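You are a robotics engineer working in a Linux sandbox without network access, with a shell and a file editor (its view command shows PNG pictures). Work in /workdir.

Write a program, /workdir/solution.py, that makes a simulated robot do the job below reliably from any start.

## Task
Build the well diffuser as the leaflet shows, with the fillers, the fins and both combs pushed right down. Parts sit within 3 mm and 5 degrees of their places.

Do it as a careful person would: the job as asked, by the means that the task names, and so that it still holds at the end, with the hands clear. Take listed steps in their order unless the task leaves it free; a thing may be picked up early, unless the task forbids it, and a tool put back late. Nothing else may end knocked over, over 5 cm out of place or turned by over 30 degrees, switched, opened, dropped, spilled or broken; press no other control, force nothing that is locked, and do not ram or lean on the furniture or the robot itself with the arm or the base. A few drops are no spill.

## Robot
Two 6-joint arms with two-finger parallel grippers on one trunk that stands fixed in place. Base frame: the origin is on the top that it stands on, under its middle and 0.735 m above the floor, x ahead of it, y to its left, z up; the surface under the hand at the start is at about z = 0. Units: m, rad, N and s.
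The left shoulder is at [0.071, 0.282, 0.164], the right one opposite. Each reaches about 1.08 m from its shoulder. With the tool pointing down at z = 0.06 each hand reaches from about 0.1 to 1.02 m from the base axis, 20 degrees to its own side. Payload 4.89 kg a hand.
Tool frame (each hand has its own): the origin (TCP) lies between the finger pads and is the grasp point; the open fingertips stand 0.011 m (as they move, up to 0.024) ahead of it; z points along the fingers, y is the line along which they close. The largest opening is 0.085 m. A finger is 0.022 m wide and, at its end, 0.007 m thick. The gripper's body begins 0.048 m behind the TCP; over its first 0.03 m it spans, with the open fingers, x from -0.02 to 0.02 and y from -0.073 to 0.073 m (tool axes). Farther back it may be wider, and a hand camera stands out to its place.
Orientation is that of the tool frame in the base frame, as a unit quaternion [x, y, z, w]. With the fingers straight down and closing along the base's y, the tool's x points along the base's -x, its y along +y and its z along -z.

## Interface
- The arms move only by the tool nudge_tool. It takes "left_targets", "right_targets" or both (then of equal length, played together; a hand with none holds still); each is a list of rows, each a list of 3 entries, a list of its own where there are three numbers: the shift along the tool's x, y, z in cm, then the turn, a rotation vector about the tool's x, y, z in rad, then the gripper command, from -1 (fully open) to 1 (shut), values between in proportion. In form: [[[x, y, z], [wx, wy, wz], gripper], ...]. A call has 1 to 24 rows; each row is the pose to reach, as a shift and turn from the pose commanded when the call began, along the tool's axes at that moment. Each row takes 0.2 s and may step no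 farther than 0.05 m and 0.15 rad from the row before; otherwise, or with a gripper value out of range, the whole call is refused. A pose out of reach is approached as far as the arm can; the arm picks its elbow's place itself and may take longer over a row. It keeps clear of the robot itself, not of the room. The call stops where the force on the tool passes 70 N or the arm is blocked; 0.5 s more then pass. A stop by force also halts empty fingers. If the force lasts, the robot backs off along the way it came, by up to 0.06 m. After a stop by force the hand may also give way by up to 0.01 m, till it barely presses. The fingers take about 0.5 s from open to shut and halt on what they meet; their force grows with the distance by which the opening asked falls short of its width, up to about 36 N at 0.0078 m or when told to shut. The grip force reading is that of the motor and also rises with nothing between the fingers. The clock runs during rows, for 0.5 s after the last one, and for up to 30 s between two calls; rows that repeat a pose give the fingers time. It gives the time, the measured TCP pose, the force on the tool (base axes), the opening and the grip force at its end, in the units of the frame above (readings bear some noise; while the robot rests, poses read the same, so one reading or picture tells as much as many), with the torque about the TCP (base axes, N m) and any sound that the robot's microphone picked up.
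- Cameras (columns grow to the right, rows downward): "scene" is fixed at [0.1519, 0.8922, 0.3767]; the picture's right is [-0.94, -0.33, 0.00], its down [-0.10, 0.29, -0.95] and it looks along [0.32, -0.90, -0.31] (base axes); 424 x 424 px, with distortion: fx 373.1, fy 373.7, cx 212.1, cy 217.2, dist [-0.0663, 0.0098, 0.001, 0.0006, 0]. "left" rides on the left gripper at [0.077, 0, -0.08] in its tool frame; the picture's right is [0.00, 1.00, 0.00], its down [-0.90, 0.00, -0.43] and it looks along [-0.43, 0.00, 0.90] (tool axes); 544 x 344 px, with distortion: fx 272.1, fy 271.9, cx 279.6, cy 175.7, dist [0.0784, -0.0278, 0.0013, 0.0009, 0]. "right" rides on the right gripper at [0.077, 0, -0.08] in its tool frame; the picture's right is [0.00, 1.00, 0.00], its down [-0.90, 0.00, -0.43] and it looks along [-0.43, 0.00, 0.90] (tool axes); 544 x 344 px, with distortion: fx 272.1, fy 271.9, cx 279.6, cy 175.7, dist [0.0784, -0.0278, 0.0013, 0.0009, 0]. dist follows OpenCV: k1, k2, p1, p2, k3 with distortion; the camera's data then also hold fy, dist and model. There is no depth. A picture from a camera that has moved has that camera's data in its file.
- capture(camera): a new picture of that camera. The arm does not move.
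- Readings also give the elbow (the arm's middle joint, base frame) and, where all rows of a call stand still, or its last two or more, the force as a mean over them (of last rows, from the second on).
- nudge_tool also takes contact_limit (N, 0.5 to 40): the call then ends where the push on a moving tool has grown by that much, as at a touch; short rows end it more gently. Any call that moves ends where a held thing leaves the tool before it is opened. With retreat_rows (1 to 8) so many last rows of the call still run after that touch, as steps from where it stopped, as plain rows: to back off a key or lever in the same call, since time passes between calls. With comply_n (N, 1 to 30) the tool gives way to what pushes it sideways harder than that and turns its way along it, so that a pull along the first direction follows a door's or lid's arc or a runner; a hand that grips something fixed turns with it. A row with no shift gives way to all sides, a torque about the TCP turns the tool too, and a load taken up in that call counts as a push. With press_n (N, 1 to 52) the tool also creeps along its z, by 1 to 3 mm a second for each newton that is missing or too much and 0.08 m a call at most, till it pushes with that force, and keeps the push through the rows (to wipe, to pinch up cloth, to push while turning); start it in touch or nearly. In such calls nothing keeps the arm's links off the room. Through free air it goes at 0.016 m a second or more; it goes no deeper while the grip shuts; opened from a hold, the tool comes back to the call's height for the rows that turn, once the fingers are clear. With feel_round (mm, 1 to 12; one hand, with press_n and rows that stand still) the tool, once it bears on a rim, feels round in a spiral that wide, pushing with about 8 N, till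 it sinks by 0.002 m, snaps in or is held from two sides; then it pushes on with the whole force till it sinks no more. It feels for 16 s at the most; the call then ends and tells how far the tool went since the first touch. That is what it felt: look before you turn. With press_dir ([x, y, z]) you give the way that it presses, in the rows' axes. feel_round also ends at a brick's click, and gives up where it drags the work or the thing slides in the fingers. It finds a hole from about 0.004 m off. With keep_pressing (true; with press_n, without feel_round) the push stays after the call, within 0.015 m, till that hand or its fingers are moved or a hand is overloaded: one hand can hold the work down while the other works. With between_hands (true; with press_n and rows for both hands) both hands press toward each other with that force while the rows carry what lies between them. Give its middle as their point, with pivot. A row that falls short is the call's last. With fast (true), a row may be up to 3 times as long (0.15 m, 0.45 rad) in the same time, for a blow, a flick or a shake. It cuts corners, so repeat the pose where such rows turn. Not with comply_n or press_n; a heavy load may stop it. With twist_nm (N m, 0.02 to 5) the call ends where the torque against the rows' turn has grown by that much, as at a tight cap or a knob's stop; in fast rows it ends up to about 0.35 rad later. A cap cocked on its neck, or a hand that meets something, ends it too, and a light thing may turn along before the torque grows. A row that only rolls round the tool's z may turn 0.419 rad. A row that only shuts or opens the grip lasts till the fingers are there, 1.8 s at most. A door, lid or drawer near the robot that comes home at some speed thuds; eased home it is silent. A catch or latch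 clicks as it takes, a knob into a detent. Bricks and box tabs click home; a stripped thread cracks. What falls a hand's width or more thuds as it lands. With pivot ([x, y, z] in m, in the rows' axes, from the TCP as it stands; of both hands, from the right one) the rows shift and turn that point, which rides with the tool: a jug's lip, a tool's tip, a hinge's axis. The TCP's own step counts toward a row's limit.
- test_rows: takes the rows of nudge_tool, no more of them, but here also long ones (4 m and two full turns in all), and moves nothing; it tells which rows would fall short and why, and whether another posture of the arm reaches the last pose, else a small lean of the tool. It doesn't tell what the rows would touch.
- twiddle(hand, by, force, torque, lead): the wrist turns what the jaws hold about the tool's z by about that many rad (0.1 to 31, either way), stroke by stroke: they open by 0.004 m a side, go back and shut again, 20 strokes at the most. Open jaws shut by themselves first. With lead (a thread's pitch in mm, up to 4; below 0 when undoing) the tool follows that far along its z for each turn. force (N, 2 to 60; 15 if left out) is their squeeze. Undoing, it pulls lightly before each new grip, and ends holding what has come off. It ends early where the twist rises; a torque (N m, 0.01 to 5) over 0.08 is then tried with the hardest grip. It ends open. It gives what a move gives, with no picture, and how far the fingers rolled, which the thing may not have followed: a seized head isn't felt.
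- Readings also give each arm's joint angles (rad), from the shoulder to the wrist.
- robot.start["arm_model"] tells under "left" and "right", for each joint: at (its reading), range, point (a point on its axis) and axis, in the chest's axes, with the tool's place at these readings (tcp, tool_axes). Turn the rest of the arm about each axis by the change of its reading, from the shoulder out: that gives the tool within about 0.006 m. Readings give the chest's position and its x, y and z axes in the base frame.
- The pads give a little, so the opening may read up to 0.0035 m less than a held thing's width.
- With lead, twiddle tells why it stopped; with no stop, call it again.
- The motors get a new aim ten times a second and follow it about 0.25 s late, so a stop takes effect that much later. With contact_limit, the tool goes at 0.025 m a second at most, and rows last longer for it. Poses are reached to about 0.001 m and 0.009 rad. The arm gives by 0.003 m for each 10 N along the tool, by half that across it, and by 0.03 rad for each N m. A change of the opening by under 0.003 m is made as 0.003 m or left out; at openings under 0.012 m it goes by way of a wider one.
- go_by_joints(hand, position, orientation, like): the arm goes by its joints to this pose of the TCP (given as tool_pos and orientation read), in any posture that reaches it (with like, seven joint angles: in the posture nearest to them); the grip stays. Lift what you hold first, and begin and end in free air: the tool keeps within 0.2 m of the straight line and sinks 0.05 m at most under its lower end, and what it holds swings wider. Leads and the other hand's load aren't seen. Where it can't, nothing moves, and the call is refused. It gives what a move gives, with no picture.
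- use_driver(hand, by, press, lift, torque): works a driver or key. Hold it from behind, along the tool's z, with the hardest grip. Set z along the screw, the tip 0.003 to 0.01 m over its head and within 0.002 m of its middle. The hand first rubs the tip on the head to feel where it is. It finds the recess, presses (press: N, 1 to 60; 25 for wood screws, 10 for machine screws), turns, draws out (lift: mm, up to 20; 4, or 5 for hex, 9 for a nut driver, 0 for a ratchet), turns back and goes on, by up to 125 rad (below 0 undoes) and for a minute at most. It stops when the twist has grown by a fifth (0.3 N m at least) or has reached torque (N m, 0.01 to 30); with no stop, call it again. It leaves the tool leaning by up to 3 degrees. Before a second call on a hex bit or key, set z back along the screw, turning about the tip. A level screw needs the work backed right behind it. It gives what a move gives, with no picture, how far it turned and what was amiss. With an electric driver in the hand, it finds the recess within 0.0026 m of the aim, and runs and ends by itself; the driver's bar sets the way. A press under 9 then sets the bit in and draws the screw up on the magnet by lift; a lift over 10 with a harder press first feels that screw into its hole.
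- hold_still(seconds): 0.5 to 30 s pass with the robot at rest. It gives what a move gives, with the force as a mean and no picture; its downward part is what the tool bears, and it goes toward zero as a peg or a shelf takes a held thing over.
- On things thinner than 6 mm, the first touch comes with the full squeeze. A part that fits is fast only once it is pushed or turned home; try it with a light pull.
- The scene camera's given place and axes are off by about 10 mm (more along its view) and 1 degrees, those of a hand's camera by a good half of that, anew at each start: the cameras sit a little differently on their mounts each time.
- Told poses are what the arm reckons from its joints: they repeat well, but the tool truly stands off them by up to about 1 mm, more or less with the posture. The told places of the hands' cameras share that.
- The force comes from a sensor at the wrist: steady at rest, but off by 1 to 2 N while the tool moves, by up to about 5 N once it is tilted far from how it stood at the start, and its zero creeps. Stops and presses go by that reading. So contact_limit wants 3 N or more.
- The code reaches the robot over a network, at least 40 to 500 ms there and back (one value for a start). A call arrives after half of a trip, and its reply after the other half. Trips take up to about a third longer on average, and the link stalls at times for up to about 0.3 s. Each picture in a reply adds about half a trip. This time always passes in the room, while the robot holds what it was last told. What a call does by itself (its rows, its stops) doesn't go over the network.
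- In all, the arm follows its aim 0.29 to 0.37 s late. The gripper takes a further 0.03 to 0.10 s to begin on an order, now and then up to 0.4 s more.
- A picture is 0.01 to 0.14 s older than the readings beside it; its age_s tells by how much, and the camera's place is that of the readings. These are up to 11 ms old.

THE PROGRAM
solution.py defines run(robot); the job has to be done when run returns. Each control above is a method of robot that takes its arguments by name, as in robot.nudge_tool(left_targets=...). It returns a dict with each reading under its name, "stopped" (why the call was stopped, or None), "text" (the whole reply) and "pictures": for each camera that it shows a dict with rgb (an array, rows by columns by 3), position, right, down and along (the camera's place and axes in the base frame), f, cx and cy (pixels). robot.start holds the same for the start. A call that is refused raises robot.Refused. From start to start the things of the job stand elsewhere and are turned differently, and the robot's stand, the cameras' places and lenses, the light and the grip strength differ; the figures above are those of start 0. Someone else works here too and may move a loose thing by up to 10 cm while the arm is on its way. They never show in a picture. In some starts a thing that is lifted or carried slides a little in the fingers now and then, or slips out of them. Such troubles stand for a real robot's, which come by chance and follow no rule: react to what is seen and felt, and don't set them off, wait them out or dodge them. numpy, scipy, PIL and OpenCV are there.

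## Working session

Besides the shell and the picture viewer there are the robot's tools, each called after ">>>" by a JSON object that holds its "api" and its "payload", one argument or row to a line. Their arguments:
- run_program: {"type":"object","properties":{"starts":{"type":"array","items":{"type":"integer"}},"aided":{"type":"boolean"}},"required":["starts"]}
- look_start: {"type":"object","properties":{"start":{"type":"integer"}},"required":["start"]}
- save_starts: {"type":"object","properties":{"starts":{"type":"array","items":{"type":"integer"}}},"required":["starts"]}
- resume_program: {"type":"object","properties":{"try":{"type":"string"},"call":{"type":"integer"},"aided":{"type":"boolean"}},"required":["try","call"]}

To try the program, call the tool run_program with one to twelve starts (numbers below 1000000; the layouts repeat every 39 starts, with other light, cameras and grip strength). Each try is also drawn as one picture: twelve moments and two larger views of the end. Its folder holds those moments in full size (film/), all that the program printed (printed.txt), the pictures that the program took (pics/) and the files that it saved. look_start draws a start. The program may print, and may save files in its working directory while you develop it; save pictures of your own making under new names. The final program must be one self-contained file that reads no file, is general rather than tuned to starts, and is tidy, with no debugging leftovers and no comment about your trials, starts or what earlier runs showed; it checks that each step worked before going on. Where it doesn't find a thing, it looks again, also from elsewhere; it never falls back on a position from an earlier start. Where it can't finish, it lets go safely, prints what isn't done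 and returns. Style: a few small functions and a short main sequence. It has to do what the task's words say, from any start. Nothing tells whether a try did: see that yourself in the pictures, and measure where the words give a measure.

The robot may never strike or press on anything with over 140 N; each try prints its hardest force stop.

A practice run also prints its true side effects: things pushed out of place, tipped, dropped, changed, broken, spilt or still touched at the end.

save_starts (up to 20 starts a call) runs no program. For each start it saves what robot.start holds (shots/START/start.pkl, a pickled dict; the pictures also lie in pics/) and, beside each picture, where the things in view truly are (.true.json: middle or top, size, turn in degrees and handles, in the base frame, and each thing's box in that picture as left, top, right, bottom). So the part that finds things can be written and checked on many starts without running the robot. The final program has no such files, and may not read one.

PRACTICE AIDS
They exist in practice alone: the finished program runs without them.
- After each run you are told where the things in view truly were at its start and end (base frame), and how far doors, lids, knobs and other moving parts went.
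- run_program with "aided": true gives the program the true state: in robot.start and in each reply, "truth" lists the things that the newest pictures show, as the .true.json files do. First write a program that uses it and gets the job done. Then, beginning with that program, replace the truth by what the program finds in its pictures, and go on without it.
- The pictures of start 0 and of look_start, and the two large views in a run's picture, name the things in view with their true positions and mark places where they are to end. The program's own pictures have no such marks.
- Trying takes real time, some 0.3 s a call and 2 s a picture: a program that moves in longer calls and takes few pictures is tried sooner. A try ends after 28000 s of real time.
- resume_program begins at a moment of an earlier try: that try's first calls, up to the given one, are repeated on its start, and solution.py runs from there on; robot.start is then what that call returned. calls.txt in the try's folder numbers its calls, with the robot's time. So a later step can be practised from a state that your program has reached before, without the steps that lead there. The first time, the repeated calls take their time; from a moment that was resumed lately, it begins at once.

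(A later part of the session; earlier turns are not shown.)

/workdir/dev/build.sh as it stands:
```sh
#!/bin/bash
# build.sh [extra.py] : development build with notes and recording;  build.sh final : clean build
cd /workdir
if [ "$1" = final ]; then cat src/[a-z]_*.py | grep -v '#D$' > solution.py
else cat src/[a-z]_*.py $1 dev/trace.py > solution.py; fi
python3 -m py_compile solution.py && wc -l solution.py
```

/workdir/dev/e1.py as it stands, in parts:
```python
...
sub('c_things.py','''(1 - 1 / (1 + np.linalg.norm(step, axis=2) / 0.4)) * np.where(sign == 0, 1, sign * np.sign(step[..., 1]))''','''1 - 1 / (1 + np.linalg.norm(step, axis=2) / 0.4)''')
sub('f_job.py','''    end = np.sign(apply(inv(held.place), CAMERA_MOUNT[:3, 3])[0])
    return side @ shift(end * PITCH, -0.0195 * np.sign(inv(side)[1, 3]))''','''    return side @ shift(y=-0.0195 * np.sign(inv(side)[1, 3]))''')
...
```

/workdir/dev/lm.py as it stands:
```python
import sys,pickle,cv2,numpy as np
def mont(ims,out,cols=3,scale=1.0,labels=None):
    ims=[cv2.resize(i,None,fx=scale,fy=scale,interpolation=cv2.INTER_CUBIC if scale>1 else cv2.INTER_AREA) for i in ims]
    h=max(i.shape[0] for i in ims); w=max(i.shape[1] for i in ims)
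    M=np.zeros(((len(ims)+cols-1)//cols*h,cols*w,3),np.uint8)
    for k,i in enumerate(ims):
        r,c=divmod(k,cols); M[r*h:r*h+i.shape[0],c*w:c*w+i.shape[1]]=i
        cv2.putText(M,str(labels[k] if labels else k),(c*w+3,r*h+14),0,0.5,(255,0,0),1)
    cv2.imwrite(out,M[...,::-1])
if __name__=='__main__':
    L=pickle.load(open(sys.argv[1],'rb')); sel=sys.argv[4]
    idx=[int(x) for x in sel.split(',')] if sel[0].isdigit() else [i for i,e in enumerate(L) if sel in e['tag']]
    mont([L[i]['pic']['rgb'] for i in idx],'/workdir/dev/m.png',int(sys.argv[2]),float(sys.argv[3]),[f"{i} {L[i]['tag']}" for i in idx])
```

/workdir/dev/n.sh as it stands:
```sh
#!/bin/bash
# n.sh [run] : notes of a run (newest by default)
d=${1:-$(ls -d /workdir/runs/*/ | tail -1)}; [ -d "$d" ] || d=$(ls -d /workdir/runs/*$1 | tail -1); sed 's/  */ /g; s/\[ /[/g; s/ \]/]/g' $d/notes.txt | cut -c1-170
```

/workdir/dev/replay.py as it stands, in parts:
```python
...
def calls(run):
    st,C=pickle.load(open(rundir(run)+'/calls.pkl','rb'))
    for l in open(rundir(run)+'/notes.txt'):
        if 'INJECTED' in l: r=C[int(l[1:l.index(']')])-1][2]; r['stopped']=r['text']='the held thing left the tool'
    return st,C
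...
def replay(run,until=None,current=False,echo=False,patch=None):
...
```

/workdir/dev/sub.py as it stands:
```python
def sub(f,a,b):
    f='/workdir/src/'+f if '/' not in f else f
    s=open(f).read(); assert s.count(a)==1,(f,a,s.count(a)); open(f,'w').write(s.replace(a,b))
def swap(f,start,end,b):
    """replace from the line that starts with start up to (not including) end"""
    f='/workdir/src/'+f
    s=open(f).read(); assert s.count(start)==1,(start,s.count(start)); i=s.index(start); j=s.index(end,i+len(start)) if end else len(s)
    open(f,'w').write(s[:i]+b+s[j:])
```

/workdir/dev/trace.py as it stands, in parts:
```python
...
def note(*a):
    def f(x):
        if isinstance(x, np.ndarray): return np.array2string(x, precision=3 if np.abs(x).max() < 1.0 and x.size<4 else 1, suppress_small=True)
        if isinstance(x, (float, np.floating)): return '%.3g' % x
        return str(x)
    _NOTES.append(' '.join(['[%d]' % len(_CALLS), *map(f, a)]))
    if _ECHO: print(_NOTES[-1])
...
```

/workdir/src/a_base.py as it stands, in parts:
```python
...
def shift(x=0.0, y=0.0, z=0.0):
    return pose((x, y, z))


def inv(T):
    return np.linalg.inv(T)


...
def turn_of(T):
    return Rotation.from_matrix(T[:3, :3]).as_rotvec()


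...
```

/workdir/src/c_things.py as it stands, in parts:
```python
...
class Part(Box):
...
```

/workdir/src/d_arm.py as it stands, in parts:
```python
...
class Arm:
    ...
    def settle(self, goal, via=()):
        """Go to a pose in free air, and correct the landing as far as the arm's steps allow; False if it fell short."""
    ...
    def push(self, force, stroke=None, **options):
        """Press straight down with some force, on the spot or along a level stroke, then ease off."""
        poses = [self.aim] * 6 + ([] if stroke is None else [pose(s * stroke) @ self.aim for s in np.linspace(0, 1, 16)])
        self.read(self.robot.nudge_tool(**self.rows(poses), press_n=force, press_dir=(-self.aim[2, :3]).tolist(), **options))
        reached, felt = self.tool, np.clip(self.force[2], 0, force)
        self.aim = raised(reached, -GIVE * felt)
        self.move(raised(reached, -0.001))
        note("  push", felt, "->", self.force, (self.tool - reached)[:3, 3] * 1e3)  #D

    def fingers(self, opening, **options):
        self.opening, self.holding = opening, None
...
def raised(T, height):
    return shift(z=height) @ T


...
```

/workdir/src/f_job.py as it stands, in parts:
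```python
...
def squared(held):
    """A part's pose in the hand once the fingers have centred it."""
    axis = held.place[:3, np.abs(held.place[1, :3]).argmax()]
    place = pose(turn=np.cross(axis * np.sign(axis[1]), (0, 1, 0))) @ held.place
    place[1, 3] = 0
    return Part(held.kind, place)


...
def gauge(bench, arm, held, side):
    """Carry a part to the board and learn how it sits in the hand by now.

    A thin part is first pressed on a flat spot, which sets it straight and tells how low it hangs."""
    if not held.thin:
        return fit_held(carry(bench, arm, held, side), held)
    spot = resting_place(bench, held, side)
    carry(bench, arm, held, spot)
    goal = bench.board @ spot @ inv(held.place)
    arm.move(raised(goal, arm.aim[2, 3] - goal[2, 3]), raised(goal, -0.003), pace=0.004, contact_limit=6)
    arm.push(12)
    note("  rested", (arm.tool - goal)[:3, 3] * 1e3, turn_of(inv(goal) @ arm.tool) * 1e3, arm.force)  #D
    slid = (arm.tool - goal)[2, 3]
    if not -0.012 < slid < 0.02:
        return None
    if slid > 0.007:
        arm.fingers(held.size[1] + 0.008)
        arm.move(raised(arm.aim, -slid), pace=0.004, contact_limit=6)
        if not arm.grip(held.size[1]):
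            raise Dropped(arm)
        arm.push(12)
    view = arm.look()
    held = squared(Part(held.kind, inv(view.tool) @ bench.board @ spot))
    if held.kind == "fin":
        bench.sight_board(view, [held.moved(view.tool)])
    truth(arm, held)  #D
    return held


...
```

View /workdir/dev/m.png

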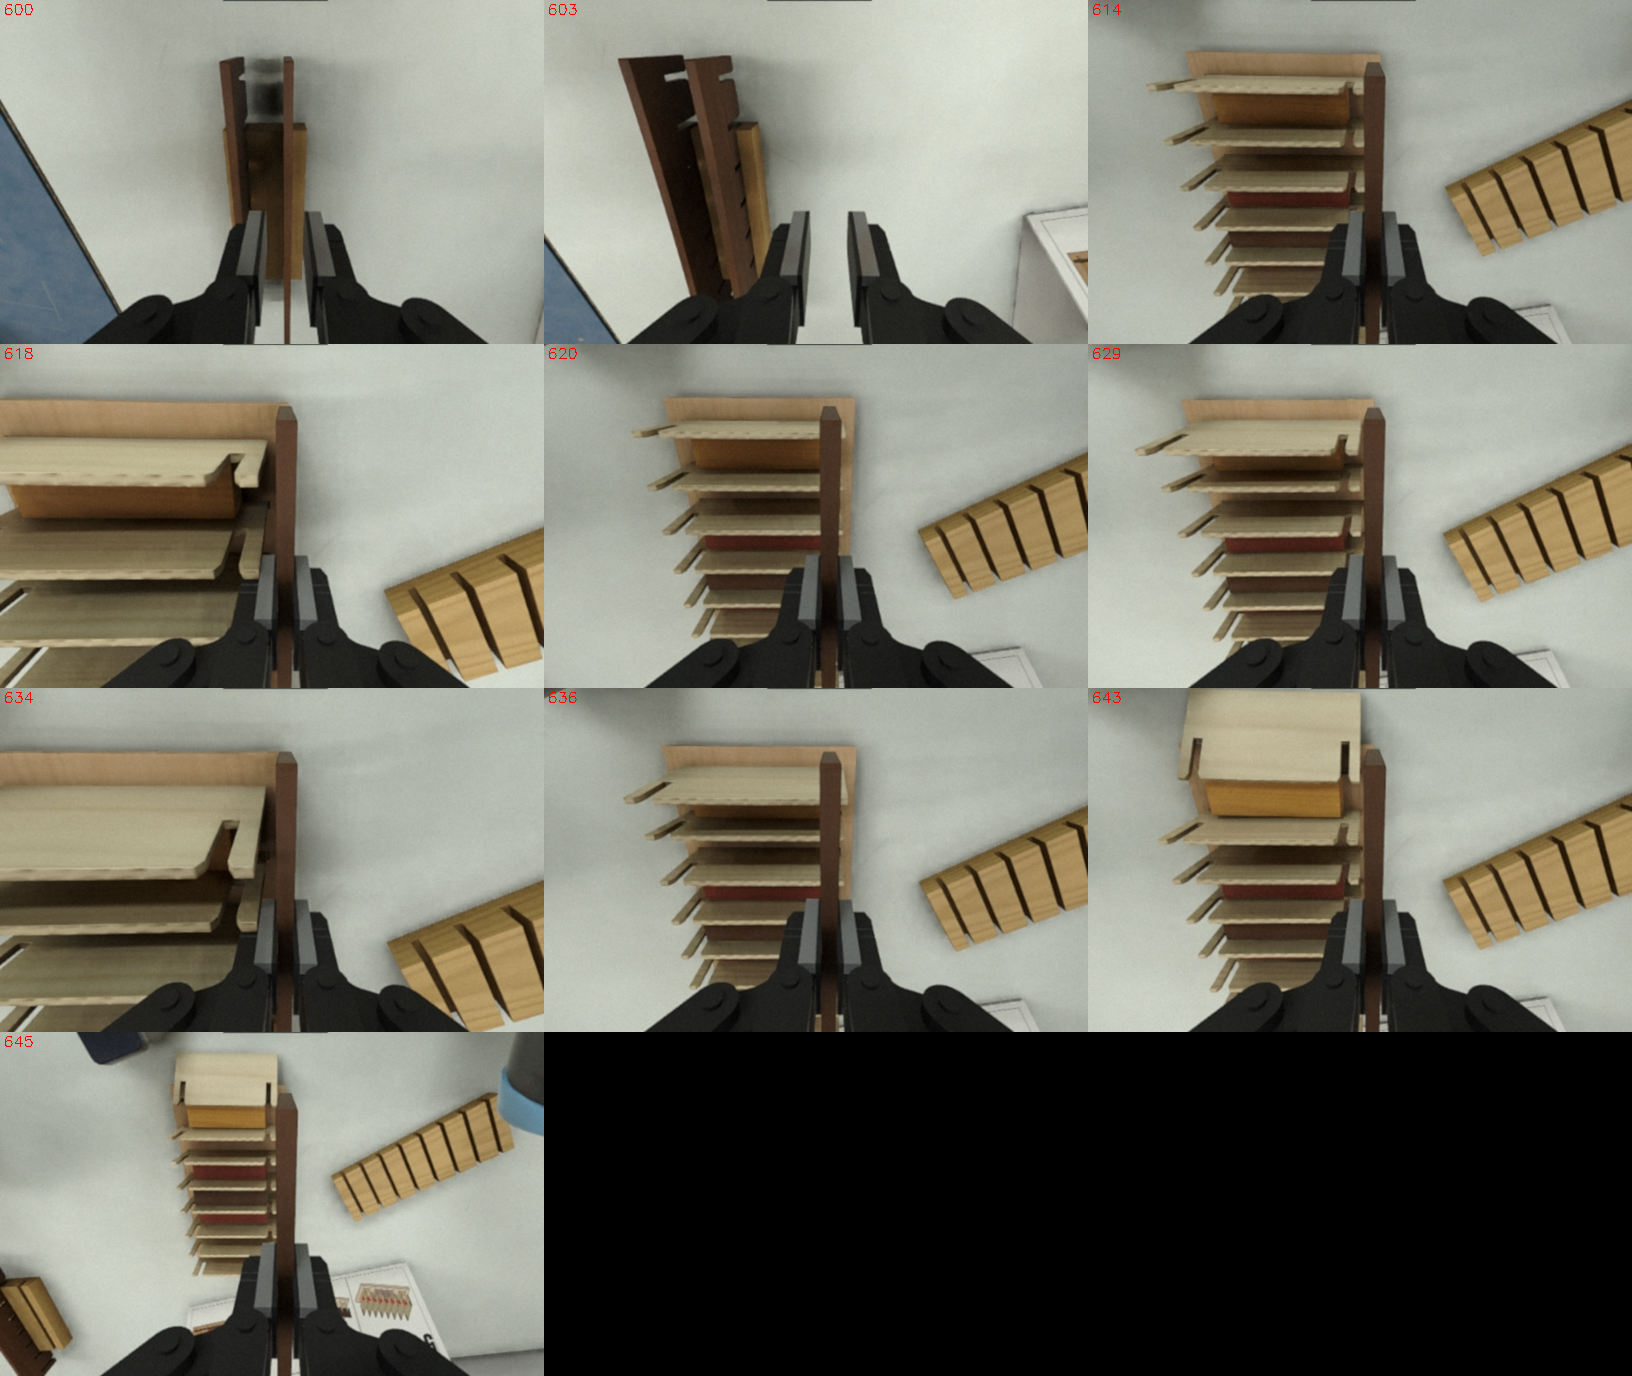

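```bash
cd /workdir/dev && cat > /tmp/q.py <<'EOF'
from replay import *
np.set_printoptions(precision=4)
class Null(dict):
    def __setitem__(s,k,v): pass
def patch(ns):
    ns['views']=Null(); M=ns['Arm'].move
    def move(s,*g,**k):
        a=s.aim; r=M(s,*g,**k)
        if ns['R'].i>604: print(ns['R'].i,'from',a[:3,3],'to',[x[:3,3] for x in g[-2:]],'got',s.tool[:3,3],'bias',s.bias, 'pitch %.4f'%g[-1][2,0])
        return r
    ns['Arm'].move=move
ns=replay('060_start132',until=640,patch=patch)
C=calls('060_start132')[1]
for i in (613,615,616): print(i,C[i-1][1]['right_targets'][0],C[i-1][1]['right_targets'][-1],len(C[i-1][1]['right_targets']),C[i-1][2]['text'][-700:])
EOF
PYTHONPATH=. python3 /tmp/q.py
```

```text
Traceback (most recent call last):
  File "/tmp/q.py", line 1, in <module>
    from replay import *
  File "/workdir/dev/replay.py", line 3, in <module>
    from lm import mont
  File "/workdir/dev/lm.py", line 1, in <module>
    import sys,pickle,cv2,numpy as np
ModuleNotFoundError: No module named 'cv2'
```

```bash
cd /workdir/dev && cp /tmp/q.py q.py && python3 q.py
```

```text
605 from [ 0.3409 -0.328   0.1658] to [array([ 0.3202, -0.4052,  0.1658]), array([ 0.3202, -0.4052,  0.1658])] got [ 0.3189 -0.4046  0.1644] bias [-0.0001 -0.0005 -0.0007] pitch -0.0000
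606 from [ 0.3202 -0.4052  0.1658] to [array([ 0.3204, -0.4023,  0.1058])] got [ 0.3184 -0.4021  0.1045] bias [-0.0001 -0.0005 -0.0007] pitch -0.0000
607 from [ 0.3192 -0.4023  0.105 ] to [array([ 0.3204, -0.4023,  0.1058])] got [ 0.3198 -0.4023  0.1056] bias [-0.0001 -0.0005 -0.0007] pitch -0.0000
608 from [ 0.3204 -0.4023  0.1058] to [array([ 0.3204, -0.4023,  0.0758])] got [ 0.3197 -0.4017  0.0752] bias [-0.0001 -0.0005 -0.0007] pitch -0.0000
609 from [ 0.3204 -0.4023  0.0758] to [array([ 0.3204, -0.4023,  0.0758])] got [ 0.3201 -0.4023  0.0755] bias [-0.0001 -0.0005 -0.0007] pitch -0.0000
610 from [ 0.3204 -0.4023  0.0758] to [array([ 0.3204, -0.4023,  0.1008])] got [ 0.3196 -0.4021  0.1007] bias [-0.0001 -0.0005 -0.0007] pitch -0.0000
613 from [ 0.3204 -0.4023  0.1008] to [array([0.2177, 0.121 , 0.2017]), array([0.2176, 0.121 , 0.1788])] got [0.2127 0.1197 0.1799] bias [-0.0001 -0.0005 -0.0007] pitch 0.0040
615 from [0.2176 0.121  0.1788] to [array([0.2164, 0.1223, 0.1788]), array([0.2164, 0.1223, 0.0825])] got [0.212  0.1225 0.1021] bias [-0.0002 -0.0005 -0.0005] pitch 0.0040
617 from [0.2116 0.1222 0.0881] to [array([0.2116, 0.1222, 0.0878])] got [0.2116 0.1222 0.0887] bias [-0.0002 -0.0005 -0.0005] pitch 0.0108
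619 from [0.2116 0.1222 0.0878] to [array([0.2116, 0.1222, 0.1817]), array([0.2059, 0.1053, 0.1817])] got [0.2054 0.1042 0.1822] bias [-0.0002 -0.0006 -0.0007] pitch 0.0118
621 from [0.2059 0.1053 0.1817] to [array([0.2043, 0.1038, 0.1574])] got [0.204  0.103  0.1579] bias [-0.0003 -0.0005 -0.0006] pitch 0.0118
622 from [0.2043 0.1033 0.1574] to [array([0.2043, 0.1038, 0.1574])] got [0.2035 0.1035 0.1577] bias [-0.0003 -0.0005 -0.0006] pitch 0.0118
623 from [0.2038 0.1038 0.1574] to [array([0.2043, 0.1038, 0.1574])] got [0.2044 0.104  0.1586] bias [-0.0003 -0.0005 -0.0006] pitch 0.0118
624 from [0.2043 0.1038 0.1581] to [array([0.2043, 0.1038, 0.1574])] got [0.2045 0.104  0.1574] bias [-0.0003 -0.0005 -0.0006] pitch 0.0118
625 from [0.2043 0.1038 0.1574] to [array([0.2043, 0.1038, 0.0884])] got [0.2043 0.1043 0.1171] bias [-0.0003 -0.0005 -0.0006] pitch 0.0118
627 from [0.2047 0.1043 0.1126] to [array([0.2047, 0.1043, 0.1151])] got [0.2043 0.1044 0.1163] bias [-0.0003 -0.0005 -0.0006] pitch 0.0089
628 from [0.2047 0.1043 0.1151] to [array([0.2047, 0.1043, 0.1817]), array([0.2105, 0.1223, 0.1817])] got [0.2098 0.1224 0.1817] bias [-0.0003 -0.0005 -0.0006] pitch 0.0118
631 from [0.2105 0.1223 0.1817] to [array([0.209 , 0.1225, 0.1817]), array([0.209 , 0.1225, 0.0854])] got [0.2085 0.123  0.0852] bias [-0.0002 -0.0006 -0.0006] pitch 0.0118
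633 from [0.2086 0.1233 0.0794] to [array([0.2086, 0.1233, 0.0834])] got [0.208  0.1229 0.0845] bias [-0.0002 -0.0006 -0.0006] pitch 0.0164
635 from [0.2086 0.1233 0.0834] to [array([0.2086, 0.1233, 0.1778]), array([0.2017, 0.1045, 0.1778])] got [0.2011 0.1045 0.1777] bias [-0.0002 -0.0005 -0.0006] pitch 0.0170
637 from [0.2017 0.1045 0.1778] to [array([0.2014, 0.1043, 0.1535])] got [0.2002 0.1043 0.1531] bias [-0.0003 -0.0005 -0.0005] pitch 0.0170
638 from [0.2007 0.1043 0.1535] to [array([0.2014, 0.1043, 0.1535])] got [0.2015 0.1038 0.1535] bias [-0.0003 -0.0005 -0.0005] pitch 0.0170
639 from [0.2014 0.1043 0.1535] to [array([0.2014, 0.1043, 0.0845])] got [0.2014 0.1039 0.1241] bias [-0.0003 -0.0005 -0.0005] pitch 0.0170
613 [[-5.551115123125783e-15, -5.551115123125783e-15, -3.364056921797398], [-4.6358513346193136e-26, 8.447055489520182e-27, -8.38857151512439e-18], 1.0] [[23.06495001453151, 48.082970603722096, -7.800522398421922], [-0.00016771674990892816, 0.003966508318188684, 0.08451686422989839], 1.0] 20  0.0, 0.001]
left_ft_force: [-0.6, 0.8, 0.9]
left_torque: [-0.11, -0.09, -0.01]
left_grip_width: 0.014
left_grasp_force: 0.0
left_joint angles: [-1.295, -0.054, 0.0, 1.431, 1.377, 1.569, -0.005]
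left_elbow: [0.06, 0.396, 0.588]
right_tool_pos: [0.2128, 0.1202, 0.1806]
right_orientation: [0.164, 0.986, 0.0, -0.007]
right_ft_force: [-0.1, 0.6, 0.1]
right_torque: [-0.09, -0.01, 0.02]
right_grip_width: 0.0059
right_grasp_force: 20.7
right_joint angles: [1.049, 0.204, 0.0, 1.78, 1.979, 1.559, 1.379]
right_elbow: [0.097, -0.342, 0.58]
right joints allow a turn about the tool's z of: [1.571, -4.363]
chest position: [-0.0, -0.0, 0.1639]
chest axes: [[1.0, 0.0, 0.0], [0.0, 1.0, 0.0], [0.0, 0.0, 1.0]]
615 [[0.1584529039263094, 0.08389459334135763, 0.0006288822154448814], [2.1752307873601715e-05, -4.108843772294704e-09, -0.0054797969739712755], 1.0] [[0.12330499820484009, 0.08389461505538542, 8.856477831424243], [2.1752307873601824e-05, -4.108843773141217e-09, -0.005479796973971282], 1.0] 24  1.431, 1.377, 1.569, -0.005]
left_elbow: [0.06, 0.396, 0.588]
right_tool_pos: [0.2122, 0.123, 0.1026]
right_orientation: [0.161, 0.987, 0.004, -0.007]
right_ft_force: [1.5, 2.7, 0.5]
right_torque: [-0.06, 0.09, -0.02]
right_grip_width: 0.0059
right_grasp_force: 20.7
right_joint angles: [1.051, 0.3, 0.0, 1.883, 2.187, 1.555, 1.375]
right_elbow: [0.116, -0.3071, 0.5699]
right joints allow a turn about the tool's z of: [1.571, -4.363]
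chest position: [-0.0, -0.0, 0.1639]
chest axes: [[1.0, 0.0, 0.0], [0.0, 1.0, 0.0], [0.0, 0.0, 1.0]]
stopped in row 24 (right hand): the force on the tool changed by as much as was asked; the commanded pose now lies on the row's line, as far along as the tool got
616 [[2.7755575615628914e-15, 0.0, 0.0], [-1.1084327205503797e-18, 5.754226698765667e-20, -8.943541760581174e-18], 1.0] [[2.7755575615628914e-15, 0.0, 0.0], [-1.1084327205503797e-18, 5.754226698765667e-20, -8.943541760581174e-18], 1.0] 6 73]
left_torque: [-0.04, -0.06, 0.0]
left_grip_width: 0.014
left_grasp_force: 0.1
left_joint angles: [-1.295, -0.054, 0.0, 1.431, 1.377, 1.569, -0.005]
left_elbow: [0.06, 0.396, 0.588]
right_tool_pos: [0.2118, 0.1227, 0.0893]
right_orientation: [0.162, 0.987, 0.003, -0.005]
right_ft_force: [1.3, 3.3, 1.6]
right_mean force: [1.37, 3.88, 1.38]
right_torque: [-0.03, 0.06, -0.01]
right_grip_width: 0.0059
right_grasp_force: 20.6
right_joint angles: [1.052, 0.319, 0.0, 1.899, 2.218, 1.559, 1.377]
right_elbow: [0.1201, -0.3001, 0.5671]
right joints allow a turn about the tool's z of: [1.571, -4.363]
chest position: [-0.0, -0.0, 0.1639]
chest axes: [[1.0, 0.0, 0.0], [0.0, 1.0, 0.0], [0.0, 0.0, 1.0]]
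```

```bash
cd /workdir/dev && cat > e.py <<'EOF'
from sub import *
swap('f_job.py','    arm.move(raised(goal, arm.aim[2, 3] - goal[2, 3]), raised(goal, -0.003)','    if slid > 0.007:','''    arm.settle(raised(goal, arm.aim[2, 3] - goal[2, 3]))
    arm.move(raised(goal, -0.003), pace=0.004, contact_limit=6)
    bears = arm.push(12)
    note("  rested", (inv(bench.board @ spot)[:3, :3] @ (arm.tool - goal)[:3, 3]) * 1e3, turn_of(inv(goal) @ arm.tool) * 1e3, arm.force)  #D
    slid = (arm.tool - goal)[2, 3]
    if not (bears and -0.012 < slid < 0.02):
        return None
''')
sub('f_job.py','''    held = squared(Part(held.kind, inv(view.tool) @ bench.board @ spot))
''','''    along = (inv(bench.board @ spot) @ view.tool - inv(held.place))[0, 3]
    held = squared(Part(held.kind, inv(view.tool) @ bench.board @ spot @ shift(along)))
''')
sub('d_arm.py','along a level stroke, then ease off."""','along a level stroke, then ease off; whether something bore it."""')
sub('d_arm.py','''(self.tool - reached)[:3, 3] * 1e3)  #D
''','''(self.tool - reached)[:3, 3] * 1e3)  #D
        return felt > force / 2
''')
EOF
python3 e.py; ./build.sh; cat > q.py <<'EOF'
import glob,re,numpy as np
F=[];R=[]
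for f in sorted(glob.glob('/workdir/runs/0[56][089]_*/notes.txt')+glob.glob('/workdir/runs/04[89]_*/notes.txt')):
    L=[re.sub(' +',' ',l.strip()) for l in open(f)]
    for a,l in zip(L,L[1:]):
        if 'rested' in l:
            F.append(float(a.split('push ')[1].split()[0])); v=[float(x) for x in re.findall(r'-?\d+\.?\d*',l.split('rested')[1])][:3]; R.append(np.hypot(v[0],v[1]))
            if abs(v[2])>1.5: print(f[14:27],a,l)
print(len(F),np.sort(F)[:10],np.percentile(R,[50,84,95,99,100]))
EOF
python3 q.py
```

```text
1669 solution.py
048_start45/n [249] push 7.9 -> [-0.4 1.1 3.4] [ 0.1 -0.3 0.1] [249] rested [0. 0.1 1.6] [1.9 0.9 1.8] [-0.4 1.1 3.4]
048_start59/n [227] push 11.1 -> [-0.1 1.5 3.6] [ 0. -0.8 0.2] [227] rested [ 0.9 -0.8 3. ] [-4.4 -6.6 -1.9] [-0.1 1.5 3.6]
048_start74/n [357] push 12 -> [-0.6 -1.1 2.8] [ 0.3 0.5 -0.1] [357] rested [-0.7 0.5 2.7] [ 1.7 -9. 2.7] [-0.6 -1.1 2.8]
049_start101/ [346] push 10.7 -> [ 0.9 -1.9 2.5] [-0.4 -0.1 0.1] [346] rested [-0.2 0.5 3.9] [-5.3 0.5 1. ] [ 0.9 -1.9 2.5]
049_start101/ [389] push 11.3 -> [ 0.7 -1.9 3.5] [-0.3 0. 0.1] [389] rested [ 0.1 -0.3 1.8] [ 4. -2.1 -1.9] [ 0.7 -1.9 3.5]
049_start101/ [431] push 12 -> [ 0.6 -1.2 1.4] [-0.9 0.2 0.1] [431] rested [-0.3 0.4 1.6] [-5.3 -5.5 1.7] [ 0.6 -1.2 1.4]
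049_start101/ [560] push 12 -> [-0.5 -0.1 2.3] [ 0.2 -0.6 0. ] [560] rested [-2. -0.3 8.1] [-2.7 2.1 -1.9] [-0.5 -0.1 2.3]
049_start104/ [642] push 12 -> [0.4 1.5 3.1] [-0.6 -0.2 0.1] [642] rested [-1.2 -0.8 1.9] [-2.8 1.4 0.3] [0.4 1.5 3.1]
049_start109/ [312] push 12 -> [ 0. -1.7 2.9] [-0.3 0.3 0.1] [312] rested [ 0. -0.1 1.7] [-3.1 -6.4 1.6] [ 0. -1.7 2.9]
049_start111/ [197] push 11.2 -> [0.2 0.1 3.6] [ 0.2 -0.4 0.4] [197] rested [ 0.9 -0.6 2.3] [ 2.6 -6.4 -0. ] [0.2 0.1 3.6]
049_start111/ [252] push 12 -> [ 0.2 -0.3 1.5] [-0.6 0.2 0.2] [252] rested [-0.9 -0.6 4.7] [-0.1 -0.3 -4.1] [ 0.2 -0.3 1.5]
049_start111/ [353] push 11.6 -> [0.1 0.5 2.9] [-0.4 -0.4 0.3] [353] rested [ 0.3 -0.1 2.2] [-3.3 -8.9 0.7] [0.1 0.5 2.9]
058_start112/ [361] push 12 -> [ 0.2 -0.2 2.6] [-0.4 0. 0.3] [361] rested [-0.6 -0. 1.8] [ 2.8 -0.4 -2.3] [ 0.2 -0.2 2.6]
058_start112/ [373] push 5.7 -> [0.6 0.2 3.9] [ 0.1 0. -0.3] [373] rested [ 0.3 -0.2 3.6] [ 1.4 -4.9 2.8] [0.6 0.2 3.9]
058_start114/ [617] push 11.6 -> [1.1 0.1 1. ] [-1. -0.5 0. ] [617] rested [-0.5 -0.2 6.9] [-6. 2.6 3.3] [1.1 0.1 1. ]
058_start116/ [455] push 12 -> [ 0.6 -0.7 2.2] [0.4 0. 0.4] [455] rested [1. 0.4 2.1] [ 1.9 -2.2 -3.6] [ 0.6 -0.7 2.2]
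058_start118/ [343] push 10.5 -> [ 0.1 -0.5 3.4] [-0.1 0.5 0.1] [343] rested [1.6 0.1 3. ] [-0.379 -0.355 -0.339] [ 0.1 -0.5 3.4]
058_start118/ [356] push 10.6 -> [ 1. -0.5 3.3] [-0.3 0.6 0.1] [356] rested [-1. 0.1 3.5] [-1.8 -4.8 0.5] [ 1. -0.5 3.3]
058_start118/ [401] push 10.9 -> [ 0.6 -0.7 3.5] [0. 0.5 0.1] [401] rested [ 1.4 -0.5 3.1] [ 0.9 -6.7 -2. ] [ 0.6 -0.7 3.5]
058_start119/ [649] push 10.3 -> [-0.9 -0.2 5.3] [0.6 0.2 0.5] [649] rested [-0.1 0.6 41.5] [-2. -5. 1.2] [-0.9 -0.2 5.3]
058_start119/ [654] push 11.1 -> [ 1. -0.3 2.8] [0. 0.3 0.7] [654] rested [ 0.8 0.1 42.2] [ 5.9 3. -2.7] [ 1. -0.3 2.8]
058_start119/ [659] push 10.8 -> [ 0.8 -0.7 5. ] [0.2 0.3 0.4] [659] rested [ 0.5 0.4 42.1] [1.9 9. 2.2] [ 0.8 -0.7 5. ]
060_start125/ [525] push 11.7 -> [-0.3 0.6 2.4] [-0.2 0.1 0.4] [525] rested [-0.9 0.1 3. ] [3. 0.6 4.4] [-0.3 0.6 2.4]
060_start126/ [536] push 9.4 -> [-1.4 -0.4 3.6] [ 0.6 -0.1 0.5] [536] rested [-0.3 -0.5 3.5] [ -1.5 -11.3 -4.1] [-1.4 -0.4 3.6]
060_start129/ [496] push 12 -> [ 1.4 -1. 3.1] [-0.5 0.1 0.1] [496] rested [0.4 0.1 1.9] [-5.2 -4. -1.7] [ 1.4 -1. 3.1]
060_start130/ [539] push 12 -> [-0.2 0.4 3.6] [-0.2 -0.1 0.1] [539] rested [-0.4 0.5 3.6] [-0. -9.6 -0.4] [-0.2 0.4 3.6]
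060_start132/ [617] push 1.6 -> [1.4 3.3 1.3] [ 0. 0. -0.1] [617] rested [-4.7 -0.1 3.2] [-4.2 6.9 -6.9] [1.4 3.3 1.3]
060_start132/ [633] push 12 -> [1.2 1. 3.1] [-0.6 -0.4 0.1] [633] rested [-1. 0.3 -3.9] [-1.4 4.6 10.4] [1.2 1. 3.1]
482 [1.6 5.7 7.9 8.9 8.9 8.9 9.  9.  9.2 9.3] [0.67511038 1.12094792 1.61539455 2.40715139 4.70106371]
```

```bash
cd /workdir/dev && for r in 060_start119 058_start116 060_start128 060_start127 058_start122 058_start105; do echo "## $r"; ./n.sh $r | awk '/==/{if(p&&!g)print buf; buf="";p=1;g=0} /gripped/{g=1} {buf=buf"\n"$0}' | grep -v '^$' | cut -c1-140; done; ./n.sh 060_start126 | awk -F'[][]' '$2>=150 && $2<=185'; ./n.sh 060_start124 | awk -F'[][]' '$2>=120 && $2<=145'
```

```text
## 060_start119
[180] == fin left at [0.182 0.273 0.045] grip 0 [-0.016 0. 0.041] 1.22e-16
[190] sighting fin 0.585 1 [0.221 0.363]
[196] == fin left at [0.181 0.273 0.045] grip 0 [-0.046 0. 0.041] 1.22e-16
[211] sighting fin 0.571 1 [0.22 0.363]
## 058_start116
[524] == comb right at [0.303 -0.289 0.04] grip 0 [-0.068 0. 0.036] 1.22e-16
[539] sighting comb 0.56 1 [0.322 -0.309]
[543] == comb right at [0.326 -0.291 0.04] grip 0 [-0.068 0. 0.036] 1.22e-16
[558] sighting comb 0.587 1 [0.3 -0.305]
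## 060_start128
## 060_start127
## 058_start122
## 058_start105
[151] leans []
[151] board 0.955 outline 0 [-0.049 -0.052] 0.0289
[151] check 80 0
[153] == high filler right at [0.396 -0.285 0.024] grip 0 [-0. 0. 0.037] 1.22e-16
[156] part high filler 0.863 0.958 [0.4 0.1 4.7] [0.703 -0.199] -13.2
[159] pinch True [-0.134 0.249 0.185] [0.3 0.1 0.]
[160] gripped 0.0285
[165] board 0.961 outline 0 [-0.163 0.349] -0.249
[165] held 0.861 change [0.445 0.186 -0.964] -4.92
[167] lowered True off [0.8 -0.3 5.7] [-0.4 0.5 -0.2]
[169] push 8.8 -> [-2.3 -1.9 1.2] [0. 0.3 0.1]
[169] felt False off [0.6 0.8 5.5] [-2.3 -1.9 1.2]
[172] leans []
[172] board 0.88 outline 1 [0.074 0.706] 3.56
[172] check 80 0
[177] push 15 -> [-0.2 -1. 3.] [0. 0. 0.]
[178] pressed down [-0.696]
[183] == fin left at [0.455 0.219 0.045] grip 0 [-0.016 0. 0.041] 1.22e-16
[120] part middling filler 0.851 1 [0.2 0.1 4.2] [0.53 0.053] -3.95
[123] pinch True [0.574 0.09 0.452] [-0.2 0.1 -1.]
[124] gripped 0.0285
[130] board 0.923 outline 3 [0.092 0.484] -0.986
[130] held 0.641 change [0.504 0.023 -0.955] 5.87
[133] lowered True off [0.7 -0.1 13.3] [-0.1 -0.4 0.8]
[135] push 6.9 -> [3. 2.6 2.4] [-1. -0.7 0.1]
[135] felt False off [1.2 -2.8 -2.4] [3. 2.6 2.4]
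[137] push 11 -> [1.9 2. -0.1] [0. 0. 0.1]
[137] pushed False off [1.2 -2.8 -2.4] [1.9 2. -0.1]
[140] leans []
[140] board 0.927 outline 2 [-1.8 -1.6] -12.1
[140] check 80 0
```

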